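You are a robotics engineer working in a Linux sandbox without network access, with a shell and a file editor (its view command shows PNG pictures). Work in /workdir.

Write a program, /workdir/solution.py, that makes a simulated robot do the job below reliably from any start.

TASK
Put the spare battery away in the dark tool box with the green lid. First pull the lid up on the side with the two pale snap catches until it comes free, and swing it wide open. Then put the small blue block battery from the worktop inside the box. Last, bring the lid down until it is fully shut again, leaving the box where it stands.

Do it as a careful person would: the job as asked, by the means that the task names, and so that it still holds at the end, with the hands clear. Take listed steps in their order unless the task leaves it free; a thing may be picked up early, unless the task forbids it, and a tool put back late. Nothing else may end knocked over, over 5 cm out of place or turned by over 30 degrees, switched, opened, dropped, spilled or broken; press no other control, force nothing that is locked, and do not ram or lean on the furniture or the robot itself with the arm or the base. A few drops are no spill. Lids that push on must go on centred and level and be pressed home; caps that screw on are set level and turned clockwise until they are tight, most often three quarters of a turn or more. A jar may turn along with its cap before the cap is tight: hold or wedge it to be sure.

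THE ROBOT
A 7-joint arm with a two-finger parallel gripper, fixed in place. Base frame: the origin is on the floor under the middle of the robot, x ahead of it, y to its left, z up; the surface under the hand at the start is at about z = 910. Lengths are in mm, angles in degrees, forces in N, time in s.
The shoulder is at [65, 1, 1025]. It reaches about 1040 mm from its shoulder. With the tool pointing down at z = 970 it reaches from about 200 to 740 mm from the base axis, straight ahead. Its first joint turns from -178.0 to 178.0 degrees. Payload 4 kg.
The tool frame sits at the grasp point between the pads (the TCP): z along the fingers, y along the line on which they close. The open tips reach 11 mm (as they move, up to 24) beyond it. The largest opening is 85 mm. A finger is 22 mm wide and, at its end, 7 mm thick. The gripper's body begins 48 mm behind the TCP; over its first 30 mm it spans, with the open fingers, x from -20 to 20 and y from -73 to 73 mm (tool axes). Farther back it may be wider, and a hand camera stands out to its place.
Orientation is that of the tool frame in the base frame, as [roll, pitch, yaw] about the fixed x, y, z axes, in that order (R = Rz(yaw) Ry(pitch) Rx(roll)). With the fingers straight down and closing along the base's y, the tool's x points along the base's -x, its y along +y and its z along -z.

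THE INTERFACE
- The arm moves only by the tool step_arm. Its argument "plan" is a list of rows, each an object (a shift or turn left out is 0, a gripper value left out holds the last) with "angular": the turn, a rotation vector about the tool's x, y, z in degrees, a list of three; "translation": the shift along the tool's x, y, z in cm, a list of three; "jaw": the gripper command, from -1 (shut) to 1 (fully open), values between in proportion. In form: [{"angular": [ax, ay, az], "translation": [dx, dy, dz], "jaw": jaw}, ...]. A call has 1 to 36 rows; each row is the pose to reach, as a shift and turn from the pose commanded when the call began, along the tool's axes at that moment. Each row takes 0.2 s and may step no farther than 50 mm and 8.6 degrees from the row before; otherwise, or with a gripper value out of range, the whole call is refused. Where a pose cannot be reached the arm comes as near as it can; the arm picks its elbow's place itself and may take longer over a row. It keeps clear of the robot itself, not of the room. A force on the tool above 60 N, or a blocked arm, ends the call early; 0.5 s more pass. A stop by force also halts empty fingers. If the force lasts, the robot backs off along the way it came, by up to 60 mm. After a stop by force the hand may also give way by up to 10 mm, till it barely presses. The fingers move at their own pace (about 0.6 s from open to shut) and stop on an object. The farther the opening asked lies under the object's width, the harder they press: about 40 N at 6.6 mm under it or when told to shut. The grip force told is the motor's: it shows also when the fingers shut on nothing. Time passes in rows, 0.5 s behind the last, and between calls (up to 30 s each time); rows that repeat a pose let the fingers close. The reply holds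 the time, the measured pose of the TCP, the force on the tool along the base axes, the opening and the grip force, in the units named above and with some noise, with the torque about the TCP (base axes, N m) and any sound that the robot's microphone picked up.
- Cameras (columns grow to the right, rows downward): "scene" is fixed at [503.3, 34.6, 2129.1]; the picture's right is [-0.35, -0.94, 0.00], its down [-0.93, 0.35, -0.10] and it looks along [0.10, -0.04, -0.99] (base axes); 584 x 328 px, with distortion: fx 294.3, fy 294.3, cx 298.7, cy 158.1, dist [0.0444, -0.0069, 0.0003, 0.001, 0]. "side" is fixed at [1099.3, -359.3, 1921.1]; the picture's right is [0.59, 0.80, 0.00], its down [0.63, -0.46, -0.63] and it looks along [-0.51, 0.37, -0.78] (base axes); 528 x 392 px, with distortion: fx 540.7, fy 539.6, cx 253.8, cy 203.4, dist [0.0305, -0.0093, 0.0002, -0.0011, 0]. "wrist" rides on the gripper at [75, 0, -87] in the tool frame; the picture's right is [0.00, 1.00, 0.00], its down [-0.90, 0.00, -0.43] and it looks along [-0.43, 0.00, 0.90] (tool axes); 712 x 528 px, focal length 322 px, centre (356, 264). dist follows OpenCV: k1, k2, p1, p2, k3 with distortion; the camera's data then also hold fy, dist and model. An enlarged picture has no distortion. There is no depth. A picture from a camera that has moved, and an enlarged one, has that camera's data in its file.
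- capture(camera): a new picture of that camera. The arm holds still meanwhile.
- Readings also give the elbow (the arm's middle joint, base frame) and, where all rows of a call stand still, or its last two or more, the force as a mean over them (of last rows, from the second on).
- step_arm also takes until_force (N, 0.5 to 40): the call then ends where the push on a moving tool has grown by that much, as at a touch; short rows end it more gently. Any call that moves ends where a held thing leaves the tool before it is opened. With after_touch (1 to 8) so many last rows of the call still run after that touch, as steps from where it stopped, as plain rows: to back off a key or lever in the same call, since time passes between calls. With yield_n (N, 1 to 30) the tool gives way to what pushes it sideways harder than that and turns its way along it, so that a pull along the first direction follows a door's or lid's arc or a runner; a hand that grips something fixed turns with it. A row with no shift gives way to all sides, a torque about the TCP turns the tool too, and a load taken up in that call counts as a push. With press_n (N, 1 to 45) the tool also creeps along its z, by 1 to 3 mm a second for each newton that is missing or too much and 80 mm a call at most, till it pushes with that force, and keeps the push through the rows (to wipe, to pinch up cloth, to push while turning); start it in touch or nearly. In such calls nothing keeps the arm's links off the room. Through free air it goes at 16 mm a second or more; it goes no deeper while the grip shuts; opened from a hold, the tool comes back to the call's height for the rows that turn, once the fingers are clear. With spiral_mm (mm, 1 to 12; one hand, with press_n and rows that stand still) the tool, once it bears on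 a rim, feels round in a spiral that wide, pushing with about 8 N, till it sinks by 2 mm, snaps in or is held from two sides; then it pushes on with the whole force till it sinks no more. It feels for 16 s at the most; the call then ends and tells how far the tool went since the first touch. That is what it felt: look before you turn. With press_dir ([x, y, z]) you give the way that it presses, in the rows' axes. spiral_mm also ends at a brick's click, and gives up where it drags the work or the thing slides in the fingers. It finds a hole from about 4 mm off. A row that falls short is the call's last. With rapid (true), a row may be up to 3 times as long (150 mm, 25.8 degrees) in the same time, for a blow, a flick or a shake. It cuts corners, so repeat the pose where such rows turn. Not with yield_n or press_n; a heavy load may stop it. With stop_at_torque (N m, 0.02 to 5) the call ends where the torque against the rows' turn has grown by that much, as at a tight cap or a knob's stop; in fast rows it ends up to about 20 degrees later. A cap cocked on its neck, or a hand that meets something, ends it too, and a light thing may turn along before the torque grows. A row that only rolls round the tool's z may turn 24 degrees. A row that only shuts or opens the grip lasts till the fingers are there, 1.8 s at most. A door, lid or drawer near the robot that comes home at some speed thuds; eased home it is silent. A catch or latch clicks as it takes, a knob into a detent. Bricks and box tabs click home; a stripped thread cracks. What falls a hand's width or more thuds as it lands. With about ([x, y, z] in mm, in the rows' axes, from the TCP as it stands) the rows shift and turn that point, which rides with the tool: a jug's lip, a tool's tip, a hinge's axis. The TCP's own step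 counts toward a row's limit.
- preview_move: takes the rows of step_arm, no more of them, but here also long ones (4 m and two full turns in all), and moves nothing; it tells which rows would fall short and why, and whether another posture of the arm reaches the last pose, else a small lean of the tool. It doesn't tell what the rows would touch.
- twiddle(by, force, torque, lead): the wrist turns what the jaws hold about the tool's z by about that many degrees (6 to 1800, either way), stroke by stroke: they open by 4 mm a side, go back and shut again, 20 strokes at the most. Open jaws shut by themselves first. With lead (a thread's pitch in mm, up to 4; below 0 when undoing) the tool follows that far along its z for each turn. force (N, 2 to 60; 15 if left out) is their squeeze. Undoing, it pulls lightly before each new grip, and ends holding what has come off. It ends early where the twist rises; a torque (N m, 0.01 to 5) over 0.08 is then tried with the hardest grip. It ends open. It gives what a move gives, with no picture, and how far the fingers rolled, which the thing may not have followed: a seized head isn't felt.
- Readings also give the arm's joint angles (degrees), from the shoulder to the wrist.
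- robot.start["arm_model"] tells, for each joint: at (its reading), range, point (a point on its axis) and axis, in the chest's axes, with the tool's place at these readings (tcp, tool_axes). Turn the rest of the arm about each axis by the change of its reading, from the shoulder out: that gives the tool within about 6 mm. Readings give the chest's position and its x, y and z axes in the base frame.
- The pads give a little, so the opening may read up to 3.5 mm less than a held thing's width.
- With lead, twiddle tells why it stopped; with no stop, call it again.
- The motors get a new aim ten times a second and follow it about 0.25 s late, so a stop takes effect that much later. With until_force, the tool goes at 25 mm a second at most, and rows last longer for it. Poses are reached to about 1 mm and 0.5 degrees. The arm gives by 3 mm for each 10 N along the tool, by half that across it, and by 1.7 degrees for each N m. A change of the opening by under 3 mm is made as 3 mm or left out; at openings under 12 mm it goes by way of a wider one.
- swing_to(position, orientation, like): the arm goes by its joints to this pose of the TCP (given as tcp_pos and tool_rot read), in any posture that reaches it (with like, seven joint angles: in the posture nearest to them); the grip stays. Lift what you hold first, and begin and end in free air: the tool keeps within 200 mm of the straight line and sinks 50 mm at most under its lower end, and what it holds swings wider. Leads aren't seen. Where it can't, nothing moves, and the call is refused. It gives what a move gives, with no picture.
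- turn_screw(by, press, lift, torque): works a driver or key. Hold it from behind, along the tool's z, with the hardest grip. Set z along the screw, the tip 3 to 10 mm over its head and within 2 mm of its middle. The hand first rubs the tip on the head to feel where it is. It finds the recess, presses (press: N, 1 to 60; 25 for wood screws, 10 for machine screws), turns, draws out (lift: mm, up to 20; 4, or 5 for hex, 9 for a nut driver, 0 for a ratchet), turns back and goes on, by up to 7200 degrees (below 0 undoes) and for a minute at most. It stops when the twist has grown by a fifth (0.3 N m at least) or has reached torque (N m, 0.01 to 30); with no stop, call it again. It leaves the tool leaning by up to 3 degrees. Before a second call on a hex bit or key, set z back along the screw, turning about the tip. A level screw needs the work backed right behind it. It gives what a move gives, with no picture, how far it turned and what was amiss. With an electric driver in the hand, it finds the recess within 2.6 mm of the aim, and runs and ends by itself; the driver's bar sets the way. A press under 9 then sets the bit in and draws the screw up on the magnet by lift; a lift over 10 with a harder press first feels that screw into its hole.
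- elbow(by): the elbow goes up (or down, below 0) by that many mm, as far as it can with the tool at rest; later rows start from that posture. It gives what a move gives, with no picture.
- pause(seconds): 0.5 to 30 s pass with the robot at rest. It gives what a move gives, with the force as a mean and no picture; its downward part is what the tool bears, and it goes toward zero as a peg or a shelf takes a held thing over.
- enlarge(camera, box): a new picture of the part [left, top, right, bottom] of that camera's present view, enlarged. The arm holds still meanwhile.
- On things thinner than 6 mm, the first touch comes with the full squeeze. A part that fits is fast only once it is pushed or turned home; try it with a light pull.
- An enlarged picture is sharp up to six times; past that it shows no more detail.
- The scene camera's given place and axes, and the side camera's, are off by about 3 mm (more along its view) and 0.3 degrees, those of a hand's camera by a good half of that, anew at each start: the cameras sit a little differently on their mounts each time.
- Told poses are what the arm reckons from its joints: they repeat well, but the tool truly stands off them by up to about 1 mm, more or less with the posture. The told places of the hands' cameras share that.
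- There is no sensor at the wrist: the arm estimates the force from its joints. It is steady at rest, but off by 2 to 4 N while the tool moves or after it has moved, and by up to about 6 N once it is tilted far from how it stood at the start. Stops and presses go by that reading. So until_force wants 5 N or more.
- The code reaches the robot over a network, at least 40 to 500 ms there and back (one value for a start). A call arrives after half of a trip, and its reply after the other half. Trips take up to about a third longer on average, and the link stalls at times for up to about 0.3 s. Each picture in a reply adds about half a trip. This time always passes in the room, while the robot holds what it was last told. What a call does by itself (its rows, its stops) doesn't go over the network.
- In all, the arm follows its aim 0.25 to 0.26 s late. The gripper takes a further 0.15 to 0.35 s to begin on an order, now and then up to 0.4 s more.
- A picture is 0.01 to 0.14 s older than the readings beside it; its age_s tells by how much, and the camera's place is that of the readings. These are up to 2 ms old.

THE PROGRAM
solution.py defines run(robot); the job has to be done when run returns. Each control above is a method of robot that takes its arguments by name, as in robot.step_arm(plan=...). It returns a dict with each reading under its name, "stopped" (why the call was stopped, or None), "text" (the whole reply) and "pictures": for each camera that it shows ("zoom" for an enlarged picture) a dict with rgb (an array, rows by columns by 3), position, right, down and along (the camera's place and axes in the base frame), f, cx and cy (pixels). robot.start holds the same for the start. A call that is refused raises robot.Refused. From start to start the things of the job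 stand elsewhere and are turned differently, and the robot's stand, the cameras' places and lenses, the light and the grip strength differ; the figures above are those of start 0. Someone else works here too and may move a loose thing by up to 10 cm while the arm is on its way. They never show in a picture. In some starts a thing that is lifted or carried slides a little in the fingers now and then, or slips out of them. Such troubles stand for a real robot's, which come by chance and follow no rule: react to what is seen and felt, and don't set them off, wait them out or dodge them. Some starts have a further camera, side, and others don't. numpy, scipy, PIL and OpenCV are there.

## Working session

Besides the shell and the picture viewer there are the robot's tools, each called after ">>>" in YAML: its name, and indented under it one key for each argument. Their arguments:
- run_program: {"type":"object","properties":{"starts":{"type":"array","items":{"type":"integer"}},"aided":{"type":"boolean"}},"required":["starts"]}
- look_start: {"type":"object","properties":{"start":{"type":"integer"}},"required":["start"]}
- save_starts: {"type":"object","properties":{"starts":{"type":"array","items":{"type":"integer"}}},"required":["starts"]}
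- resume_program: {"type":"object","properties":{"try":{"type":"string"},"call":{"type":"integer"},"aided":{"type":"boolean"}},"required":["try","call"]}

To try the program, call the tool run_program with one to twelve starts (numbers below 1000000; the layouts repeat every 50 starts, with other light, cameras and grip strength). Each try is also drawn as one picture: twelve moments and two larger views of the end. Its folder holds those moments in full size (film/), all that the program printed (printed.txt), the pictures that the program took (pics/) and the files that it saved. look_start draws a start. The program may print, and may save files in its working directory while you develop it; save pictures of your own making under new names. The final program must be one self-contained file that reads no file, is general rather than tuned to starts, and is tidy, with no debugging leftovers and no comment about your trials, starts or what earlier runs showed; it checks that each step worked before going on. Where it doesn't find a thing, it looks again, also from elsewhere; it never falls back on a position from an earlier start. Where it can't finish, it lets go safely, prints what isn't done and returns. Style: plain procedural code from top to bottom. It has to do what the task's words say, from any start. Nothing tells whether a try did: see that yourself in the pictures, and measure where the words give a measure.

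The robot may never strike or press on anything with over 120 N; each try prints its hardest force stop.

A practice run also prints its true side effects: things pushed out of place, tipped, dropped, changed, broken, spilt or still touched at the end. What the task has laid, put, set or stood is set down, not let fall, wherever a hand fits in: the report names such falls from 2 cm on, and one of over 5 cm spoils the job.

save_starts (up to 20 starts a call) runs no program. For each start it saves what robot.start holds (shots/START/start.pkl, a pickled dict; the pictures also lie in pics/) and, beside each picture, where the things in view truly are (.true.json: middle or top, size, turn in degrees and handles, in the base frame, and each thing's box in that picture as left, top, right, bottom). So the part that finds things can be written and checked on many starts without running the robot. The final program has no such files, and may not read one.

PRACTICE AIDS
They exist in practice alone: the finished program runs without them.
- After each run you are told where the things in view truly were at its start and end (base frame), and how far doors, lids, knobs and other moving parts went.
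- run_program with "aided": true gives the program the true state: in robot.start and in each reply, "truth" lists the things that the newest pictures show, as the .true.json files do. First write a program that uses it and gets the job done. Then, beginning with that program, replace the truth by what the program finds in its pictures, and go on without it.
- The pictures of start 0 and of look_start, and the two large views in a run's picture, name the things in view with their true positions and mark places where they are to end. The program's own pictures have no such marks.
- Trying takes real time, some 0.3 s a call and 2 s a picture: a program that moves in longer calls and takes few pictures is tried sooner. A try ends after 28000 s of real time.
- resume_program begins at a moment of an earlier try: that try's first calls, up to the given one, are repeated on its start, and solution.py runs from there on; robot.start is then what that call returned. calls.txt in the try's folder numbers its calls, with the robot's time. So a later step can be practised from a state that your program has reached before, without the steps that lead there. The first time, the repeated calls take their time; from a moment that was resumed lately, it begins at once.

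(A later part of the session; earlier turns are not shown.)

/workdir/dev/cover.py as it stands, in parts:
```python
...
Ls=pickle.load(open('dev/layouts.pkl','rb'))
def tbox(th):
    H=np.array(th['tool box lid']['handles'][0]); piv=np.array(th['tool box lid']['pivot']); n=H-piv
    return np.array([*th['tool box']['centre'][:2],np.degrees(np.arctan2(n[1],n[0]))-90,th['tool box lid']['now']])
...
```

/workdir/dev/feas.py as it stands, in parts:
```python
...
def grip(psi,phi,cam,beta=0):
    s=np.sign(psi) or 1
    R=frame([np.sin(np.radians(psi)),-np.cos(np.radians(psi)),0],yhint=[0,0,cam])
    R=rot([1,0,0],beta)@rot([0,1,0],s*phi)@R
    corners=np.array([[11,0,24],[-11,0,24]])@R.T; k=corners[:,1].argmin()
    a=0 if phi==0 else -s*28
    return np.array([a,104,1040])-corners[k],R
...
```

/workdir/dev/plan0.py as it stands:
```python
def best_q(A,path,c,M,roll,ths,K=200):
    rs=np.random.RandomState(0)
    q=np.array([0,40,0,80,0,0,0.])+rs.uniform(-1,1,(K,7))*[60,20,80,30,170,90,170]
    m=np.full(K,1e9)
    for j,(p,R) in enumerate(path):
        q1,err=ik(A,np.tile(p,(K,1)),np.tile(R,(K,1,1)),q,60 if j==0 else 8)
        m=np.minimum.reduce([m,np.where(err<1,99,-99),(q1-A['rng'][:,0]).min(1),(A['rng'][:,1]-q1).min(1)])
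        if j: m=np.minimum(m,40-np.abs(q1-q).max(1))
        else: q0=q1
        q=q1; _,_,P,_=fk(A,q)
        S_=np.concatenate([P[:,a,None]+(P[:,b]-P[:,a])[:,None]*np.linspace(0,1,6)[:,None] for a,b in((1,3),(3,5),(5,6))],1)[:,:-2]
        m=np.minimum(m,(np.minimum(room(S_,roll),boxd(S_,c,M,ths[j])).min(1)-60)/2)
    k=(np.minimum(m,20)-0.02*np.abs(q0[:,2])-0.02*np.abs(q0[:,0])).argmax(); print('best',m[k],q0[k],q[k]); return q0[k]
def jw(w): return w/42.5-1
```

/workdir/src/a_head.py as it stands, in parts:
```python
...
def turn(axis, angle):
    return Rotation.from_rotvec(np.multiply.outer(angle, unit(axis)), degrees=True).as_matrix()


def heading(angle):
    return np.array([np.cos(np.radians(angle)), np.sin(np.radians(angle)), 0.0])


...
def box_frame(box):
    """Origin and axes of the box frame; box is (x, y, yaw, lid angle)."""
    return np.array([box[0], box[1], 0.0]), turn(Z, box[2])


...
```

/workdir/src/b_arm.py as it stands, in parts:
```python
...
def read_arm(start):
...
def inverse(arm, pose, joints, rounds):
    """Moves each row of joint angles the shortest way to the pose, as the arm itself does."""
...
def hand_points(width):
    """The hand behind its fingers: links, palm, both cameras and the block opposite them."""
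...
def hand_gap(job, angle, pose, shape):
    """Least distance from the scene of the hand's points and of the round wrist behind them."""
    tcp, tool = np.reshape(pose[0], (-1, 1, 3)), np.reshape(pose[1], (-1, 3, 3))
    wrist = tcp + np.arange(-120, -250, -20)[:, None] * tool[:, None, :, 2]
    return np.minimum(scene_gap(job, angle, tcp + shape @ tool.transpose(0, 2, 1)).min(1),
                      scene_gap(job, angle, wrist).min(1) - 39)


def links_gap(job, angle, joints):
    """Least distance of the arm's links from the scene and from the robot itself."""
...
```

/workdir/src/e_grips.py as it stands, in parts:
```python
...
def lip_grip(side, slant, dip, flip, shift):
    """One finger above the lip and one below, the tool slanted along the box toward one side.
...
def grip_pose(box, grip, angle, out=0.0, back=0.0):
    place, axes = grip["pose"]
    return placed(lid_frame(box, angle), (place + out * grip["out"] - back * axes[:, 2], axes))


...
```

```bash
cd /workdir; cat src/b_arm.py; cat src/e_grips.py; cat dev/cover.py
```

```text
# ---------------------------------------------------------------- the arm and what is in its way

def read_arm(start):
    model = start["arm_model"]
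    axes, origin = np.array(start["chest axes"]).T, np.array(start["chest position"])
    return {"at": np.array(model["at"]), "range": np.array(model["range"]),
            "points": np.array(model["point"]) @ axes.T + origin,
            "axes": unit(np.array(model["axis"]) @ axes.T),
            "tcp": axes @ model["tcp"] + origin, "tool": axes @ np.array(model["tool_axes"]).T}


def forward(arm, joints):
    """TCP, tool axes, joint places and joint axes for each row of joint angles."""
    rot, shift = np.tile(np.eye(3), (len(joints), 1, 1)), np.zeros((len(joints), 3))
    places, axes = [], []
    for i in range(7):
        places.append(rot @ arm["points"][i] + shift)
        axes.append(rot @ arm["axes"][i])
        rot = rot @ turn(arm["axes"][i], joints[:, i] - arm["at"][i])
        shift = places[-1] - rot @ arm["points"][i]
    return rot @ arm["tcp"] + shift, rot @ arm["tool"], np.stack(places, 1), np.stack(axes, 1)


def inverse(arm, pose, joints, rounds):
    """Moves each row of joint angles the shortest way to the pose, as the arm itself does."""
    for _ in range(rounds):
        tcp, tool, places, axes = forward(arm, joints)
        twist = Rotation.from_matrix(pose[1] @ tool.transpose(0, 2, 1)).as_rotvec()
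        error = np.concatenate([pose[0] - tcp, 200 * twist], axis=1)
        miss = np.linalg.norm(error, axis=1)
        if miss.max() < 0.5:
            break
        jacobian = np.concatenate([np.cross(axes, tcp[:, None] - places), 200 * axes], axis=2)
        gram = jacobian.transpose(0, 2, 1) @ jacobian + 100 * np.eye(6)
        step = np.degrees(jacobian @ np.linalg.solve(gram, error[..., None]))[..., 0]
        step *= 20 / np.abs(step).max(1, keepdims=True).clip(20)
        joints = np.clip(joints + step, *arm["range"].T)
    return joints, miss < 1.5


def tip_reach(width):
    """How far the finger tips lie beyond the TCP at this opening."""
    return np.sqrt(57.2 ** 2 - (width / 2 - 6) ** 2) - 33.2


def finger_points(width):
    half, tip = width / 2, tip_reach(width)
    one = np.vstack([block_edges((-11, 11), (half, half + 7), (tip - 37, tip)),
                     block_edges((-7, 7), (half + 7, half + 12), (tip - 37, tip - 4), 40)])
    return np.vstack([one, one * (1, -1, 1)])


def hand_points(width):
    """The hand behind its fingers: links, palm, both cameras and the block opposite them."""
    half, tip = width / 2, tip_reach(width)
    knuckle = np.array([0, half + 27, tip - 47])
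    elbow = np.array([0, 66, -68 - 20 * (width / 85) ** 2])
    link = np.linspace(knuckle, elbow, 5)
    inner = np.linspace([0, half + 8, tip - 48], [0, 19, -78], 4)
    one = np.vstack([link + 13 * X, link - 13 * X, inner + 18 * X, inner - 18 * X])
    return np.vstack([one, one * (1, -1, 1),
                      block_edges((-20, 20), (-42, 42), (-100, -66), 42),
                      block_edges((-54, -31), (-15, 15), (-118, -82), 24),
                      block_edges((65, 97), (-13, 13), (-114, -82)),
                      block_edges((50, 78), (-47, 47), (-164, -137), 28)])


def room_gap(job, points):
    """Distance to the worktop, the kitchen roll, and the wall and shelves behind the roll."""
    roll = job["roll"]
    return np.minimum.reduce([
        block_gap(points, (roll[0] - 380, -2000, 0), (2000, 2000, job["clutter"])),
        post_gap(points, roll, ROLL_RADIUS + 5, ROLL_TOP + 5), post_gap(points, roll, 18, POLE_TOP + 5),
        points[..., 1] - (roll[1] - 118), roll[0] + 315 - points[..., 0]])


def box_gap(box, angle, points):
    origin, axes = box_frame(box)
    body = (points - origin) @ axes
    origin, axes = lid_frame(box, angle)
    lid = (points - origin) @ axes
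    body[..., 0], lid[..., 0] = np.abs(body[..., 0]), np.abs(lid[..., 0])
    walls = np.maximum(block_gap(body, (-200, -FACE, WORKTOP), (200, FACE, RIM)),
                       -block_gap(body, (-185, -88, WORKTOP - 50), (185, 88, RIM + 50)))
    return np.minimum.reduce([
        walls, block_gap(body, (98, 100, RIM - 30), (142, FACE + 6, RIM)),
        block_gap(lid, (-200, -FACE, RIM), (200, FACE, RIM + 28)),
        block_gap(lid, (-196, -99, RIM), (196, 99, LID_TOP)),
        block_gap(lid, (-72, -12, RIM), (72, 12, LID_TOP + 28)),
        block_gap(lid, (98, 100, RIM), (142, FACE + 6, RIM + 28))])


def stand_gap(points):
    """Distance to the robot's own plate, mast and mast head."""
    return np.minimum.reduce([block_gap(points, (-110, -170, 0), (190, 210, 750)),
                              post_gap(points, (-44, 164), 35, 1500),
                              block_gap(points, (-140, 60, 1470), (60, 270, 1630))])


def scene_gap(job, angle, points):
    return np.minimum(room_gap(job, points), box_gap(job["box"], angle, points))


def hand_gap(job, angle, pose, shape):
    """Least distance from the scene of the hand's points and of the round wrist behind them."""
    tcp, tool = np.reshape(pose[0], (-1, 1, 3)), np.reshape(pose[1], (-1, 3, 3))
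    wrist = tcp + np.arange(-120, -250, -20)[:, None] * tool[:, None, :, 2]
    return np.minimum(scene_gap(job, angle, tcp + shape @ tool.transpose(0, 2, 1)).min(1),
                      scene_gap(job, angle, wrist).min(1) - 39)


def links_gap(job, angle, joints):
    """Least distance of the arm's links from the scene and from the robot itself."""
    tcp, _, places, _ = forward(job["arm"], joints)
    upper = np.linspace(places[:, 1], places[:, 3], 7, axis=1)
    fore = np.linspace(places[:, 3], places[:, 5], 8, axis=1)
    hand = np.linspace(places[:, 5], tcp, 6, axis=1)
    links = np.concatenate([upper[:, 2:], fore, hand[:, :2]], axis=1)
    outer = np.concatenate([fore[:, 5:], hand], axis=1)
    own = np.linalg.norm(hand[:, 2:, None] - upper[:, None], axis=-1).min((1, 2)) - 140
    return np.minimum.reduce([np.minimum(scene_gap(job, angle, links), stand_gap(links)).min(1) - 58, own,
                              np.minimum(post_gap(outer, (60, 0), 50, 1070), stand_gap(outer)).min(1) - 90])


def posture_for(job, poses, angles, tries=40):
    """The joint angles at the first pose from which the arm follows all poses with most to spare."""
    arm, now = job["arm"], job["joints"]
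    spread = np.array([60, 30, 70, 30, 170, 100, 170]) * job["dice"].uniform(-1, 1, (tries, 7))
    joints = np.vstack([now, np.array([0, 30, 0, 85, 0, 0, 0]) + spread])
    joints, reached = inverse(arm, poses[0], joints, 40)
    first = joints = joints[reached]
    spare = np.full(len(joints), 20.0)
    for pose, angle in zip(poses, angles):
        if not len(joints):
            break
        moved, reached = inverse(arm, pose, joints, 6)
        limits = np.minimum(moved - arm["range"][:, 0], arm["range"][:, 1] - moved)
        limits[:, 3] = np.minimum(limits[:, 3], moved[:, 3] - 12)
        spare = np.minimum.reduce([spare, limits.min(1), 35 - np.abs(moved - joints).max(1),
                                   links_gap(job, angle, moved) / 2])
        keep = reached & (spare > 3)
        first, joints, spare = first[keep], moved[keep], spare[keep]
    if not len(joints):
        return None, 0.0
    best = np.argmax(spare - 0.02 * np.abs(first - now).sum(1) - 0.03 * np.abs(first[:, [0, 2]]).sum(1))
    return first[best], spare[best]


# ---------------------------------------------------------------- ways to hold the lid

def lip_grip(side, slant, dip, flip, shift):
    """One finger above the lip and one below, the tool slanted along the box toward one side.

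    A level tool pinches the lip. A dipped one takes the lip's near end loosely between its tips.
    """
    axes = turn(Y, side * dip) @ tool_axes(heading(side * slant - 90), flip * Z)
    tilt = np.radians(dip)
    ahead, across = turn(Y, side * dip) @ (side * X), turn(Y, side * dip) @ Z
    if dip:
        width = (LIP_THICK + 6 * np.sin(tilt)) / np.cos(tilt) + 2
        touch = np.array([-side * LIP_HALF, FACE, LIP_Z - LIP_THICK / 2]) + 6 * ahead + width / 2 * across
    else:
        width = LIP_THICK
        touch = np.array([side * shift, FACE, LIP_Z])
    corner = tip_reach(width) * axes[:, 2] - 11 * np.sign(axes[1, 0]) * axes[:, 0]
    return {"name": (side * slant, dip, flip, shift), "pose": (touch - corner, axes), "out": Y, "lowest": 0,
            "open": width + 14, "shut": width if dip else 0, "width": width,
            "cost": (12 + abs(dip - 35) / 5 + abs(slant - 76) / 3 if dip else abs(slant - 40) / 10) + abs(shift) / 10}


def edge_grip(side, slant, flip):
    """The whole depth of the lid between the pads, at a corner on the catch side."""
    axes = tool_axes(heading(side * slant - 90), flip * Z)
    depth = LID_TOP - RIM
    tips = np.array([-side * 164, 68, RIM + depth / 2])
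    return {"name": ("edge", side * slant, flip), "pose": (tips - tip_reach(depth) * axes[:, 2], axes),
            "out": -axes[:, 2], "lowest": 30, "open": 85, "shut": 0, "width": depth, "cost": abs(slant - 75) / 15}


def lid_grips():
    both = (1, -1)
    grips = [lip_grip(side, slant, 0, flip, shift) for side, slant, flip, shift in
             itertools.product(both, (15, 30, 40, 50, 55, 60, 65), both, (0, -20, 20))]
    grips += [lip_grip(side, slant, dip, flip, 0) for side, slant, dip, flip in
              itertools.product(both, (68, 72, 76, 80), (20, 28, 35, 42, 50), both)]
    grips += [edge_grip(side, slant, flip) for side, slant, flip in
              itertools.product(both, (0, 25, 50, 70, 90, 110), both)]
    return sorted(grips, key=lambda grip: grip["cost"])


def grip_pose(box, grip, angle, out=0.0, back=0.0):
    place, axes = grip["pose"]
    return placed(lid_frame(box, angle), (place + out * grip["out"] - back * axes[:, 2], axes))


def plan_swing(job, start, end):
    """The best grip that takes the lid from one angle to another, with the posture to begin in."""
    box, best = job["box"], None
    arc = list(np.linspace(start, end, int(abs(end - start) / 8) + 2))
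    angles = [start, start] + arc + [end, end]
    for grip in lid_grips():
        if best and best[0] > 20 - grip["cost"]:
            break
        if min(start, end) < grip["lowest"]:
            continue
        poses = ([grip_pose(box, grip, start, 15, 45), grip_pose(box, grip, start, 15)]
                 + [grip_pose(box, grip, angle) for angle in arc]
                 + [grip_pose(box, grip, end, 15), grip_pose(box, grip, end, 15, 45)])
        shape = hand_points(grip["open"])
        gap = min(hand_gap(job, angle, pose, shape)[0] for pose, angle in zip(poses, angles))
        if gap < 2:
            continue
        joints, spare = posture_for(job, poses, angles)
        score = min(spare, 12) + min(gap, 8) - grip["cost"]
        if joints is not None and (not best or score > best[0]):
            best = score, grip, joints
    return best


import pickle,time,sys
for f in ('a_head','b_arm','e_grips'): exec(open(f'/workdir/src/{f}.py').read())
np.set_printoptions(precision=0,suppress=True,linewidth=200)
Ls=pickle.load(open('dev/layouts.pkl','rb'))
def tbox(th):
    H=np.array(th['tool box lid']['handles'][0]); piv=np.array(th['tool box lid']['pivot']); n=H-piv
    return np.array([*th['tool box']['centre'][:2],np.degrees(np.arctan2(n[1],n[0]))-90,th['tool box lid']['now']])
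if __name__=='__main__':
  for i in map(int,sys.argv[1:]):
    s=pickle.load(open(f'shots/{i}/start.pkl','rb'))
    job=dict(arm=read_arm(s),joints=READY,dice=np.random.default_rng(0),box=tbox(Ls[i]['th']),roll=np.array([680,-460])+Ls[i]['off'],clutter=938)
    t=time.time(); o=[]
    for a,b in ((0,105),(0,70),(70,105)):
        r=plan_swing(job,a,b); o.append(r and (round(float(r[0])),r[1]['name']))
    print(i,Ls[i]['th']['tool box']['yaw'],o,round(time.time()-t),flush=True)
```

```bash
cd /workdir; cat dev/lib.py; cat dev/mk.sh; cat dev/mont.py; cat shots/0/pics/*scene*.true.json | head -150
```

```text
import numpy as np, pickle, cv2
from scipy.spatial.transform import Rotation as Rot
np.set_printoptions(precision=1,suppress=True,linewidth=200)
UP=np.array([0,0,1.])
def unit(v):
    v=np.asarray(v,float); return v/np.linalg.norm(v)
def proj(cam, P):
    P=np.asarray(P,float)-cam['position']
    x,y,z=P@cam['right'],P@cam['down'],P@cam['along']
    x=x/z;y=y/z
    if 'dist' in cam:
        k1,k2,p1,p2,k3=cam['dist']; r2=x*x+y*y; k=1+k1*r2+k2*r2**2+k3*r2**3
        x,y=x*k+2*p1*x*y+p2*(r2+2*x*x), y*k+p1*(r2+2*y*y)+2*p2*x*y
    return np.stack([cam['cx']+cam['f']*x, cam['cy']+cam.get('fy',cam['f'])*y],-1)
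def pose(r):
    return np.array(r['tcp_pos'],float), Rot.from_euler('xyz',r['tool_rot'],degrees=True).as_matrix()
def frame(z,xhint=None,yhint=None):
    z=unit(z)
    if xhint is not None:
        x=np.asarray(xhint,float); x=unit(x-z*(x@z)); y=np.cross(z,x)
    else:
        y=np.asarray(yhint,float); y=unit(y-z*(y@z)); x=np.cross(y,z)
    return np.stack([x,y,z],1)
def rpy(R): return [float(a) for a in Rot.from_matrix(R).as_euler('xyz',degrees=True)]
def rot(axis,deg): return Rot.from_rotvec(unit(axis)*np.radians(deg)).as_matrix()
S={}
def init(robot):
    S['robot']=robot; S['r']=robot.start; S['p'],S['R']=pose(robot.start); S['log']=[]
def show(tag,r):
    extra=[l for l in r["text"].split("\n") if not l.startswith(("time_s","tcp_pos","tool_rot","wrist_force","ft_torque","width","gripper_force","joint","elbow","chest","mean force"))]
    print(tag,r["time_s"],"p",r["tcp_pos"],"F",r["wrist_force"],"q",np.round(r["joint angles"]).astype(int).tolist(),"w",r["width"],r["gripper_force"],extra); return
    t={x['name']:x for x in r.get('truth',[])}
    print(tag,'t',r.get('time_s'),'p',r.get('tcp_pos'),'rot',r.get('tool_rot'),'F',r.get('wrist_force'),'T',r.get('ft_torque'),'q',r.get('joint angles'),'w',r.get('width'),r.get('gripper_force'),'stop',r.get('stopped'),
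       [k+':'+str(r[k]) for k in r if k not in('stopped','text','time_s','tcp_pos','tool_rot','wrist_force','ft_torque','width','gripper_force','joint angles','elbow','mean force',"joints allow a turn about the tool's z of",'chest position','chest axes','truth','pictures','arm_model')])
def go(poses,jaw=None,mm=30,deg=7,hold=0,tag='go',**kw):
    p,R=S['p'],S['R']; pts=[]
    for q,Q in poses:
        rv=Rot.from_matrix(R.T@Q).as_rotvec()
        n=max(1,int(np.ceil(max(np.linalg.norm(q-p)/mm,np.degrees(np.linalg.norm(rv))/deg))))
        pts+=[(p+(q-p)*k/n,R@Rot.from_rotvec(rv*k/n).as_matrix()) for k in range(1,n+1)]
        p,R=q,Q
    pts+=[pts[-1]]*hold
    while pts:
        part,pts=pts[:36],pts[36:]
        p0,R0=S['p'],S['R']
        rows=[{'translation':(R0.T@(q-p0)/10).tolist(),'angular':Rot.from_matrix(R0.T@Q).as_rotvec(degrees=True).tolist()} for q,Q in part]
        if jaw is not None:
            for w in rows: w['jaw']=jaw
        r=S['robot'].step_arm(plan=rows,**kw); S['r']=r
        show(tag,r)
        if r['stopped']:
            S['p'],S['R']=pose(r); break
        S['p'],S['R']=part[-1]
    return r
def swing(p,R,like=None):
    kw={} if like is None else {'like':[float(a) for a in like]}
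    r=S['robot'].swing_to(position=[float(a) for a in p],orientation=rpy(R),**kw); S['r']=r
    S['p'],S['R']=np.array(p,float),R; show('swing',r); print('   q',r['joint angles'])
    return r
def snap(cam='wrist',box=None):
    r=S['robot'].capture(camera=cam) if box is None else S['robot'].enlarge(camera=cam,box=[int(b) for b in box])
    pic=list(r['pictures'].values())[0]
    S['log'].append({'pic':pic,'truth':r.get('truth'),'r':{k:v for k,v in S['r'].items() if k!='pictures'}})
    return pic
def zoom(cam,P,w=90):
    c=S['robot'].start['pictures'][cam] if cam!='wrist' else snap()
    u,v=proj(c,P); H,W=c['rgb'].shape[:2]; h=w*H/W
    u=np.clip(u,w,W-w); v=np.clip(v,h,H-h)
    return snap(cam,[u-w,v-h,u+w,v+h])
def lid(cam='scene'):
    r=S['robot'].capture(camera=cam); t={x['name']:x for x in r['truth']}
    print('    LID',t.get('tool box lid',{}).get('now'),[t.get('tool box',{}).get(k) for k in ('centre','yaw','tilt')])
def dump(): pickle.dump(S['log'],open('out.pkl','wb'))
def truebox(r):
    th={t['name']:t for t in r['truth']}
    H=np.array(th['tool box lid']['handles'][0]); piv=np.array(th['tool box lid']['pivot'])
    n=H-piv; n[2]=0; n=unit(n); c=np.array(th['tool box']['centre']); c[2]=0
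    return c,np.cross(n,UP),n
#!/bin/bash
cd /workdir
(cat dev/lib.py; sed -n '3,/^if __name__/p' dev/feas.py | sed '$d'; cat dev/plan0.py dev/$1.py) > solution.py
import sys,glob
from PIL import Image, ImageDraw
def mont(files,out,cols=3,w=560):
    ims=[Image.open(f).convert('RGB') for f in files]
    ims=[i.resize((w,int(i.size[1]*w/i.size[0]))) for i in ims]
    h=max(i.size[1] for i in ims)
    im=Image.new('RGB',(w*cols,h*((len(ims)+cols-1)//cols)))
    for j,a in enumerate(ims):
        ImageDraw.Draw(a).text((4,4),files[j].split('/')[-1],fill=(255,255,0)); im.paste(a,((j%cols)*w,(j//cols)*h))
    im.save(out)
if __name__=='__main__':
    mont(sys.argv[3:],'/workdir/dev/t.png',int(sys.argv[1]),int(sys.argv[2]))
{"time_s": 0.0, "things": [{"name": "tool box lid", "centre": [784.0, -91.0, 1077.0], "handles": [[760.0, -194.0, 1040.0]], "moves": "turns", "axis": [-0.98, 0.22, 0.0], "pivot": [807.0, 13.0, 1034.0], "now": -0.0, "shut_open": [0.0, 105.0], "box": [270, 49, 339, 162]}, {"name": "new battery", "centre": [487.0, 197.0, 918.0], "size": [49.0, 26.0, 17.0], "yaw": 100.0, "tilt": 0, "foot_top_z": [910.0, 927.0], "box": [256, 200, 270, 211]}, {"name": "tool box", "centre": [784.0, -90.0, 971.0], "size": [400.0, 208.0, 123.0], "yaw": -13.0, "tilt": 0, "foot_top_z": [910.0, 1033.0], "box": [270, 77, 334, 163]}, {"name": "roasting trivet", "centre": [695.0, 200.0, 922.0], "size": [182.0, 348.0, 27.0], "yaw": -90.0, "tilt": 0, "foot_top_z": [909.0, 936.0], "box": [208, 113, 280, 206]}]}
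```

```bash
cd /workdir; ls runs runs/011_start26/pics runs/*/pics | head -120; python dev/mont.py 3 640 start0/pics/000_scene.png start0/pics/000_wrist.png start0/pics/000_side.png; cat dev/e6.py
```

```text
runs:
002_start1
004_start9
005_start9
006_start9
007_start9
008_start9
009_start9
010_start21
011_start26

runs/002_start1/pics:
000_scene.json
000_scene.png
000_side.json
000_side.png
000_wrist.json
000_wrist.png

runs/004_start9/pics:
000_scene.json
000_scene.png
000_side.json
000_side.png
000_wrist.json
000_wrist.png
001_zoom.json
001_zoom.png
002_zoom.json
002_zoom.png
003_zoom.json
003_zoom.png

runs/005_start9/pics:
000_scene.json
000_scene.png
000_side.json
000_side.png
000_wrist.json
000_wrist.png
006_wrist.json
006_wrist.png
007_zoom.json
007_zoom.png
008_zoom.json
008_zoom.png
020_wrist.json
020_wrist.png
021_zoom.json
021_zoom.png
022_zoom.json
022_zoom.png

runs/006_start9/pics:
000_scene.json
000_scene.png
000_side.json
000_side.png
000_wrist.json
000_wrist.png
003_wrist.json
003_wrist.png
004_zoom.json
004_zoom.png
006_wrist.json
006_wrist.png
007_zoom.json
007_zoom.png
010_wrist.json
010_wrist.png
011_zoom.json
011_zoom.png
016_wrist.json
016_wrist.png
017_zoom.json
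017_zoom.png
019_wrist.json
019_wrist.png
020_zoom.json
020_zoom.png
021_zoom.json
021_zoom.png
022_zoom.json
022_zoom.png

runs/007_start9/pics:
000_scene.json
000_scene.png
000_side.json
000_side.png
000_wrist.json
000_wrist.png
005_zoom.json
005_zoom.png
009_zoom.json
009_zoom.png
011_scene.json
011_scene.png
013_scene.json
013_scene.png
015_scene.json
015_scene.png
017_scene.json
017_scene.png
019_scene.json
019_scene.png
021_scene.json
021_scene.png
023_scene.json
023_scene.png
025_scene.json
025_scene.png
027_scene.json
027_scene.png
029_scene.json
029_scene.png
031_scene.json
031_scene.png
033_scene.json
033_scene.png
def run(robot):
    init(robot); A=arm_model(robot.start)
    c,u,n=truebox(robot.start); M=np.stack([u,n,UP],1); roll=np.array([680,-410])
    p,R=grip(52,0,1)
    def at(th,back=0):
        T=rot([1,0,0],th); return c+M@(HINGE+T@(p+np.array([0,back,0])-HINGE)),M@T@R
    pre=(at(0,60)[0]+UP*80-at(0)[1][:,2]*60,at(0)[1])
    ths=[0,0]+list(np.arange(0,106,7.5))
    q0=best_q(A,[pre,at(0,60)]+[at(t) for t in ths[2:]],c,M,roll,ths)
    go([(S['p']+UP*60,S['R'])],jaw=jw(20))
    swing(*pre,like=q0)
    go([at(0,60),at(0,15)]); go([at(0,0.5)],mm=4,hold=1)
    go([at(0,0.5)],jaw=-1,hold=2)
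    zoom('side',c+M@[0,104,1040],40)
    last=0
    for th in (3,30,45,50,55,60,65,70,75,80,85,90):
        go([at(t,0.5) for t in np.linspace(last,th,2+(th-last)//4)[1:]],jaw=-1,hold=1); last=th
        lid()
        if th>=45:
            go([at(th,0.5)],jaw=jw(17),hold=6); lid()
            go([at(th,0.5)],jaw=-1,hold=2)
    go([at(90,0.5)],jaw=jw(17),hold=1)
    go([at(90,30)])
    for k in range(4): lid()
    go([at(90,30)],hold=5); lid()
    dump()
```

View /workdir/dev/t.png

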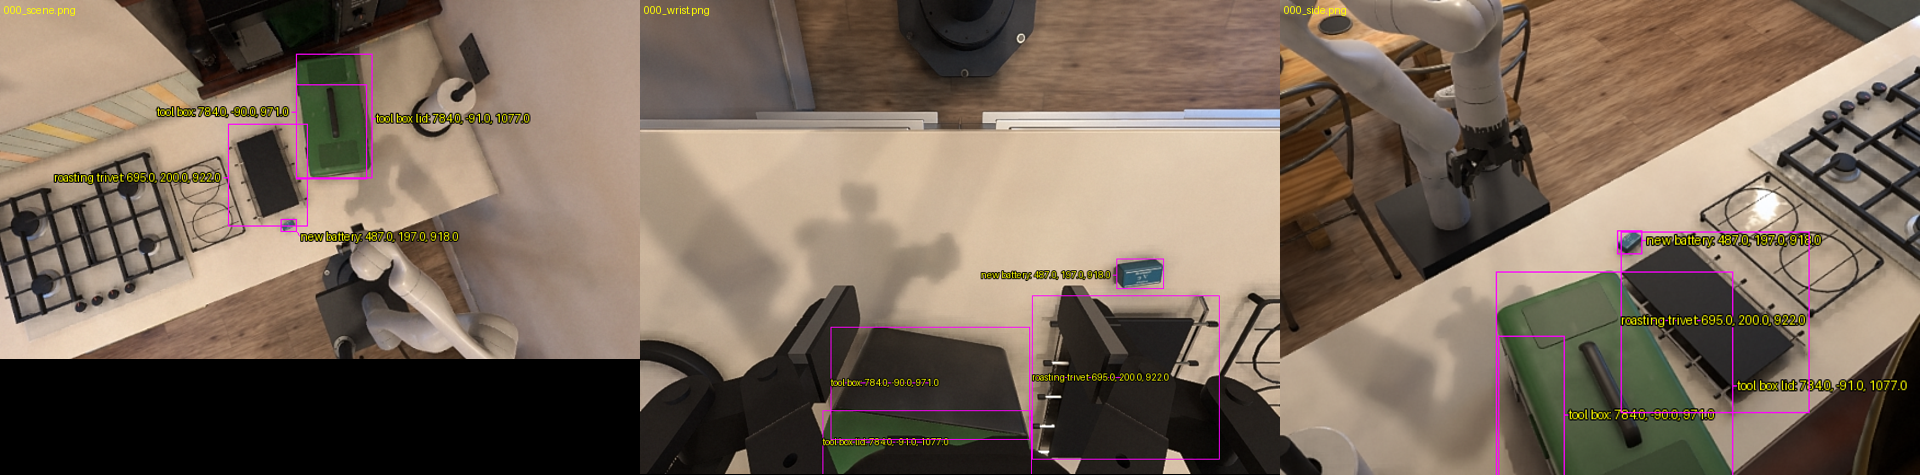

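```bash
cd /workdir; cat > dev/top.py <<'EOF'
import pickle,sys
sys.argv=sys.argv[:1]+sys.argv[1:]
exec(open('dev/cover.py').read().split("if __name__")[0])
ids=list(map(int,sys.argv[1:]))
tiles=[]
for i in ids:
    im=np.full((400,400,3),255,np.uint8)
    def P(p): return (int(200-p[1]*0.3),int(380-p[0]*0.33))
    th=Ls[i]['th']; b=tbox(th); roll=np.array([680,-460])+Ls[i]['off']
    o,A=box_frame(b)
    def poly(pts,c,t=1): cv2.polylines(im,[np.array([P(p) for p in pts])],True,c,t)
    poly([o+A@[x,y,0] for x,y in ((-200,-104),(200,-104),(200,104),(-200,104))],(0,128,0),2)
    poly([o+A@[x,y,0] for x,y in ((-35,104),(35,104),(35,114),(-35,114))],(0,0,255),2)
    poly([o+A@[x,y,0] for x,y in ((-200,-104),(200,-104),(200,-215),(-200,-215))],(0,200,0),1)
    poly([roll.tolist()+60*heading(a)[:2] for a in range(0,360,20)],(100,100,100),2)
    poly([(roll[0]-350,roll[1]-125),(roll[0]+320,roll[1]-125),(roll[0]+320,700),(roll[0]-350,700)],(150,150,150))
    t=np.array([695,200])+Ls[i]['off']
    poly([t+d for d in ((-174,-91),(174,-91),(174,91),(-174,91))],(0,0,0))
    bt=th['new battery']; B=turn(Z,bt['yaw'])
    poly([np.array(bt['centre'])+B@[x,y,0] for x,y in ((-25,-13),(25,-13),(25,13),(-25,13))],(255,0,0),2)
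    poly([np.array([65,0])+50*heading(a)[:2] for a in range(0,360,20)],(0,0,0),2)
    cv2.putText(im,f"{i} {b[:3].round().tolist()}",(5,15),0,0.5,(0,0,0))
    tiles.append(cv2.rectangle(im,(0,0),(399,399),(0,0,0)))
while len(tiles)%5: tiles.append(np.full((400,400,3),255,np.uint8))
cv2.imwrite('dev/t.png',np.vstack([np.hstack(tiles[k:k+5]) for k in range(0,len(tiles),5)]))
EOF
python dev/top.py 4 10 18 22 9 17 7 1 2 15 20 28 29 0 26
```

```text
(no output)
```

View /workdir/dev/t.png

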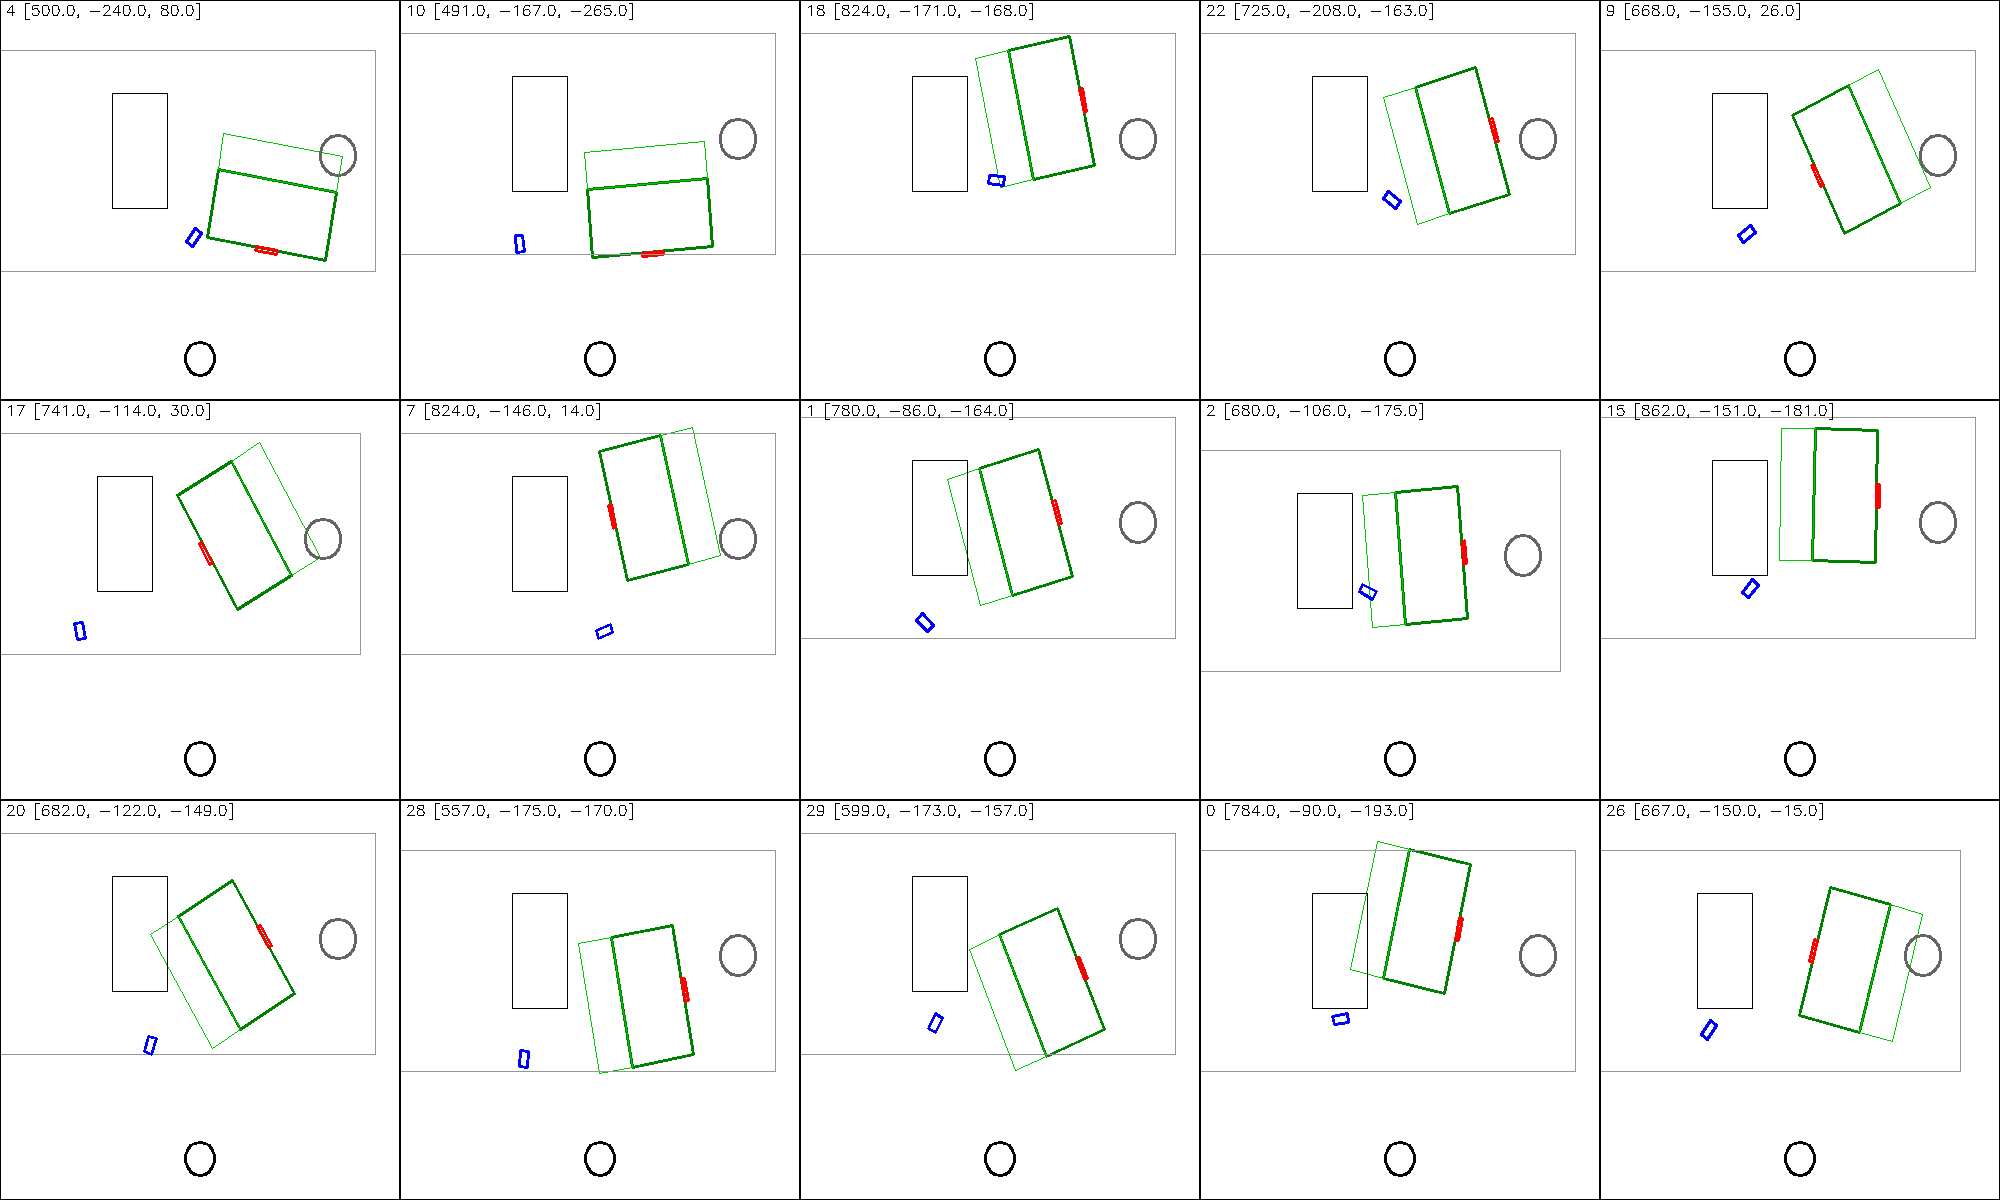

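```bash
cd /workdir; cat > dev/why.py <<'EOF'
import sys
exec(open('dev/cover.py').read().split("if __name__")[0])
def why(job,grip,start,end):
    box=job['box']; arm=job['arm']
    arc = list(np.linspace(start, end, int(abs(end - start) / 8) + 2))
    angles = [start, start] + arc + [end, end]
    poses = ([grip_pose(box, grip, start, 15, 45), grip_pose(box, grip, start, 15)]
                 + [grip_pose(box, grip, angle) for angle in arc]
                 + [grip_pose(box, grip, end, 15), grip_pose(box, grip, end, 15, 45)])
    shape = hand_points(grip["open"])
    gaps=[hand_gap(job, angle, pose, shape)[0] for pose, angle in zip(poses, angles)]
    if min(gaps)<-2: return None
    spread = np.array([60, 30, 70, 30, 170, 100, 170]) * job["dice"].uniform(-1, 1, (80, 7))
    joints = np.array([0, 30, 0, 85, 0, 0, 0]) + spread
    joints, reached = inverse(arm, poses[0], joints, 40)
    joints=joints[reached]
    if not len(joints): return round(min(gaps)),'noik'
    alive=np.ones(len(joints),bool); n=np.zeros(len(joints),int); cause=['']*len(joints)
    for k,(pose, angle) in enumerate(zip(poses, angles)):
        moved, reached = inverse(arm, pose, joints, 6)
        limits = np.minimum(moved - arm["range"][:, 0], arm["range"][:, 1] - moved)
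        limits[:, 3] = np.minimum(limits[:, 3], moved[:, 3] - 12)
        lg=links_gap(job, angle, moved)/2; st=35-np.abs(moved-joints).max(1)
        for j in range(len(joints)):
            if alive[j]:
                c='reach' if not reached[j] else f'lim{limits[j].argmin()+1}' if limits[j].min()<3 else f'links{lg[j]:.0f}' if lg[j]<3 else 'step' if st[j]<3 else ''
                if c: alive[j]=False; cause[j]=c
                else: n[j]+=1
        joints=moved
    j=n.argmax(); return round(min(gaps)),int(np.argmin(gaps)),f'{n[j]}/{len(poses)}',cause[j]
i=int(sys.argv[1]); a,b=map(float,sys.argv[2:4])
s=pickle.load(open(f'shots/{i}/start.pkl','rb'))
job=dict(arm=read_arm(s),joints=READY,dice=np.random.default_rng(0),box=tbox(Ls[i]['th']),roll=np.array([680,-460])+Ls[i]['off'],clutter=938)
both=(1,-1)
grips=[lip_grip(side, slant, 0, flip, 0) for side, slant, flip in itertools.product(both, (30, 50, 60, 65), both)]
grips+=[lip_grip(side, slant, dip, flip, 0) for side, slant, dip, flip in itertools.product(both, (60,68,76,82,88), (20, 35, 50,60), both)]
for g in grips:
    r=why(job,g,a,b)
    if r and r[1]!='noik': print(g['name'],r,end=' | ')
print()
EOF
for i in 4 10 18 22; do echo "== $i"; python dev/why.py $i 0 70; done; for i in 9 17 7; do echo "== $i"; python dev/why.py $i 0 95; done
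```

```text
== 4
(30, 0, 1, 0) (36, 2, '12/14', 'lim6') | (30, 0, -1, 0) (36, 2, '12/14', 'lim6') | (50, 0, 1, 0) (26, 9, '11/14', 'reach') | (60, 0, 1, 0) (10, 5, '11/14', 'reach') | (65, 0, 1, 0) (0, 9, '0/14', 'lim5') | (-65, 0, -1, 0) (0, 8, '1/14', 'lim4') | (60, 20, 1, 0) (10, 10, '8/14', 'reach') | (60, 35, 1, 0) (18, 10, '7/14', 'reach') | (60, 35, -1, 0) (15, 10, '7/14', 'reach') | (60, 50, 1, 0) (18, 11, '7/14', 'reach') | (60, 50, -1, 0) (18, 11, '7/14', 'reach') | (60, 60, 1, 0) (19, 10, '7/14', 'reach') | (60, 60, -1, 0) (19, 10, '7/14', 'reach') | (68, 35, 1, 0) (8, 10, '6/14', 'lim6') | (68, 35, -1, 0) (10, 10, '6/14', 'lim6') | (68, 50, 1, 0) (12, 11, '6/14', 'reach') | (68, 50, -1, 0) (12, 11, '6/14', 'reach') | (68, 60, 1, 0) (12, 8, '6/14', 'reach') | (68, 60, -1, 0) (12, 8, '6/14', 'reach') | (76, 35, 1, 0) (5, 10, '0/14', 'links-1') | (76, 35, -1, 0) (5, 10, '0/14', 'lim5') | (76, 50, 1, 0) (5, 11, '5/14', 'reach') | (76, 50, -1, 0) (5, 11, '5/14', 'lim6') | (76, 60, 1, 0) (7, 6, '5/14', 'reach') | (76, 60, -1, 0) (7, 6, '5/14', 'reach') | (82, 50, 1, 0) (0, 11, '5/14', 'reach') | (82, 50, -1, 0) (0, 11, '5/14', 'reach') | (82, 60, 1, 0) (3, 10, '5/14', 'reach') | (82, 60, -1, 0) (3, 10, '5/14', 'reach') | (88, 60, 1, 0) (0, 10, '4/14', 'reach') | (88, 60, -1, 0) (0, 10, '4/14', 'reach') | (-60, 20, -1, 0) (10, 10, '1/14', 'lim4') | (-60, 35, 1, 0) (15, 10, '11/14', 'reach') | (-60, 35, -1, 0) (18, 10, '11/14', 'reach') | (-60, 50, 1, 0) (18, 11, '9/14', 'reach') | (-60, 50, -1, 0) (18, 11, '9/14', 'reach') | (-60, 60, 1, 0) (19, 10, '9/14', 'reach') | (-60, 60, -1, 0) (19, 10, '9/14', 'reach') | (-68, 20, -1, 0) (3, 3, '13/14', 'lim6') | (-68, 35, 1, 0) (10, 10, '10/14', 'lim6') | (-68, 35, -1, 0) (8, 10, '10/14', 'reach') | (-68, 50, 1, 0) (12, 11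, '9/14', 'reach') | (-68, 50, -1, 0) (12, 11, '9/14', 'reach') | (-68, 60, 1, 0) (12, 8, '8/14', 'reach') | (-68, 60, -1, 0) (12, 8, '8/14', 'reach') | (-76, 35, 1, 0) (5, 9, '10/14', 'reach') | (-76, 35, -1, 0) (5, 9, '10/14', 'reach') | (-76, 50, 1, 0) (5, 10, '8/14', 'reach') | (-76, 50, -1, 0) (5, 10, '8/14', 'lim6') | (-76, 60, 1, 0) (7, 6, '8/14', 'reach') | (-76, 60, -1, 0) (7, 6, '8/14', 'reach') | (-82, 50, 1, 0) (0, 11, '8/14', 'reach') | (-82, 50, -1, 0) (0, 11, '8/14', 'reach') | (-82, 60, 1, 0) (3, 3, '7/14', 'reach') | (-82, 60, -1, 0) (3, 3, '7/14', 'reach') | (-88, 60, 1, 0) (0, 9, '7/14', 'reach') | (-88, 60, -1, 0) (0, 9, '7/14', 'reach') | 
== 10
(30, 0, 1, 0) (38, 11, '12/14', 'lim6') | (30, 0, -1, 0) (38, 11, '12/14', 'lim6') | (50, 0, 1, 0) (26, 9, '11/14', 'reach') | (60, 0, 1, 0) (10, 8, '0/14', 'lim6') | (65, 0, 1, 0) (0, 9, '0/14', 'lim5') | (60, 20, 1, 0) (10, 10, '0/14', 'lim7') | (60, 35, 1, 0) (18, 10, '7/14', 'reach') | (60, 35, -1, 0) (15, 3, '7/14', 'reach') | (60, 50, 1, 0) (18, 10, '7/14', 'reach') | (60, 50, -1, 0) (18, 10, '7/14', 'reach') | (60, 60, 1, 0) (19, 10, '7/14', 'reach') | (60, 60, -1, 0) (19, 10, '7/14', 'reach') | (68, 20, 1, 0) (3, 3, '0/14', 'links-11') | (68, 35, 1, 0) (8, 10, '6/14', 'reach') | (68, 35, -1, 0) (10, 10, '6/14', 'reach') | (68, 50, 1, 0) (12, 10, '6/14', 'reach') | (68, 50, -1, 0) (12, 10, '6/14', 'reach') | (68, 60, 1, 0) (12, 3, '6/14', 'reach') | (68, 60, -1, 0) (12, 3, '6/14', 'reach') | (76, 35, 1, 0) (5, 10, '5/14', 'reach') | (76, 35, -1, 0) (5, 10, '5/14', 'reach') | (76, 50, 1, 0) (5, 8, '5/14', 'reach') | (76, 50, -1, 0) (5, 8, '5/14', 'reach') | (76, 60, 1, 0) (7, 11, '5/14', 'reach') | (76, 60, -1, 0) (7, 11, '5/14', 'reach') | (82, 50, 1, 0) (0, 8, '4/14', 'reach') | (82, 50, -1, 0) (0, 8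, '4/14', 'lim6') | (82, 60, 1, 0) (3, 3, '5/14', 'reach') | (82, 60, -1, 0) (3, 3, '5/14', 'reach') | (88, 60, 1, 0) (0, 10, '4/14', 'reach') | (88, 60, -1, 0) (0, 10, '4/14', 'reach') | (-60, 35, 1, 0) (15, 10, '0/14', 'lim4') | (-60, 35, -1, 0) (18, 10, '0/14', 'lim4') | (-60, 50, 1, 0) (18, 11, '10/14', 'reach') | (-60, 50, -1, 0) (18, 11, '10/14', 'reach') | (-60, 60, 1, 0) (19, 10, '9/14', 'reach') | (-60, 60, -1, 0) (19, 10, '9/14', 'reach') | (-68, 20, -1, 0) (3, 3, '0/14', 'lim4') | (-68, 35, 1, 0) (10, 3, '11/14', 'lim6') | (-68, 35, -1, 0) (8, 10, '12/14', 'lim6') | (-68, 50, 1, 0) (12, 8, '10/14', 'reach') | (-68, 50, -1, 0) (12, 8, '10/14', 'reach') | (-68, 60, 1, 0) (12, 8, '9/14', 'reach') | (-68, 60, -1, 0) (12, 8, '9/14', 'reach') | (-76, 35, 1, 0) (5, 10, '13/14', 'reach') | (-76, 35, -1, 0) (5, 10, '11/14', 'lim6') | (-76, 50, 1, 0) (5, 10, '9/14', 'lim6') | (-76, 50, -1, 0) (5, 10, '9/14', 'lim6') | (-76, 60, 1, 0) (7, 3, '8/14', 'lim6') | (-76, 60, -1, 0) (7, 3, '8/14', 'reach') | (-82, 50, 1, 0) (0, 11, '9/14', 'reach') | (-82, 50, -1, 0) (0, 11, '8/14', 'reach') | (-82, 60, 1, 0) (3, 11, '8/14', 'reach') | (-82, 60, -1, 0) (3, 11, '8/14', 'reach') | (-88, 60, 1, 0) (0, 10, '8/14', 'reach') | (-88, 60, -1, 0) (0, 10, '8/14', 'reach') | 
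== 18

== 22

== 9
(30, 0, 1, 0) (36, 0, '12/17', 'lim4') | (30, 0, -1, 0) (36, 0, '12/17', 'lim4') | (-30, 0, 1, 0) (36, 0, '7/17', 'reach') | (-30, 0, -1, 0) (36, 0, '7/17', 'lim6') | (60, 35, 1, 0) (14, 16, '4/17', 'step') | (60, 35, -1, 0) (9, 14, '11/17', 'lim4') | (68, 35, 1, 0) (-1, 16, '12/17', 'reach') | (68, 35, -1, 0) (-1, 16, '12/17', 'reach') | 
== 17
(30, 0, 1, 0) (36, 0, '12/17', 'reach') | (30, 0, -1, 0) (36, 0, '12/17', 'reach') | (50, 0, 1, 0) (26, 13, '13/17', 'reach') | (60, 0, 1, 0) (10, 14, '0/17', 'lim4') | (65, 0, 1, 0) (0, 12, '0/17', 'lim4') | (-30, 0, 1, 0) (36, 0, '6/17', 'reach') | (-30, 0, -1, 0) (36, 0, '6/17', 'reach') | (60, 20, 1, 0) (10, 6, '12/17', 'reach') | (60, 35, 1, 0) (0, 16, '11/17', 'reach') | (60, 35, -1, 0) (0, 16, '11/17', 'reach') | (68, 20, 1, 0) (3, 6, '13/17', 'reach') | 
== 7
(30, 0, 1, 0) (36, 0, '10/17', 'reach') | (30, 0, -1, 0) (36, 0, '10/17', 'reach') | (50, 0, 1, 0) (26, 13, '13/17', 'reach') | (60, 0, 1, 0) (10, 7, '14/17', 'reach') | (65, 0, 1, 0) (0, 8, '17/17', '') | (60, 20, 1, 0) (10, 6, '12/17', 'reach') | (60, 35, 1, 0) (18, 11, '10/17', 'reach') | (60, 35, -1, 0) (14, 14, '10/17', 'reach') | (60, 50, 1, 0) (14, 16, '8/17', 'reach') | (60, 50, -1, 0) (10, 16, '8/17', 'reach') | (60, 60, 1, 0) (-1, 16, '7/17', 'reach') | (60, 60, -1, 0) (-1, 16, '7/17', 'reach') | (68, 20, 1, 0) (3, 6, '13/17', 'reach') | (68, 35, 1, 0) (8, 6, '11/17', 'reach') | (68, 50, 1, 0) (-1, 16, '8/17', 'reach') | (76, 35, 1, 0) (5, 9, '11/17', 'reach') | 
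```

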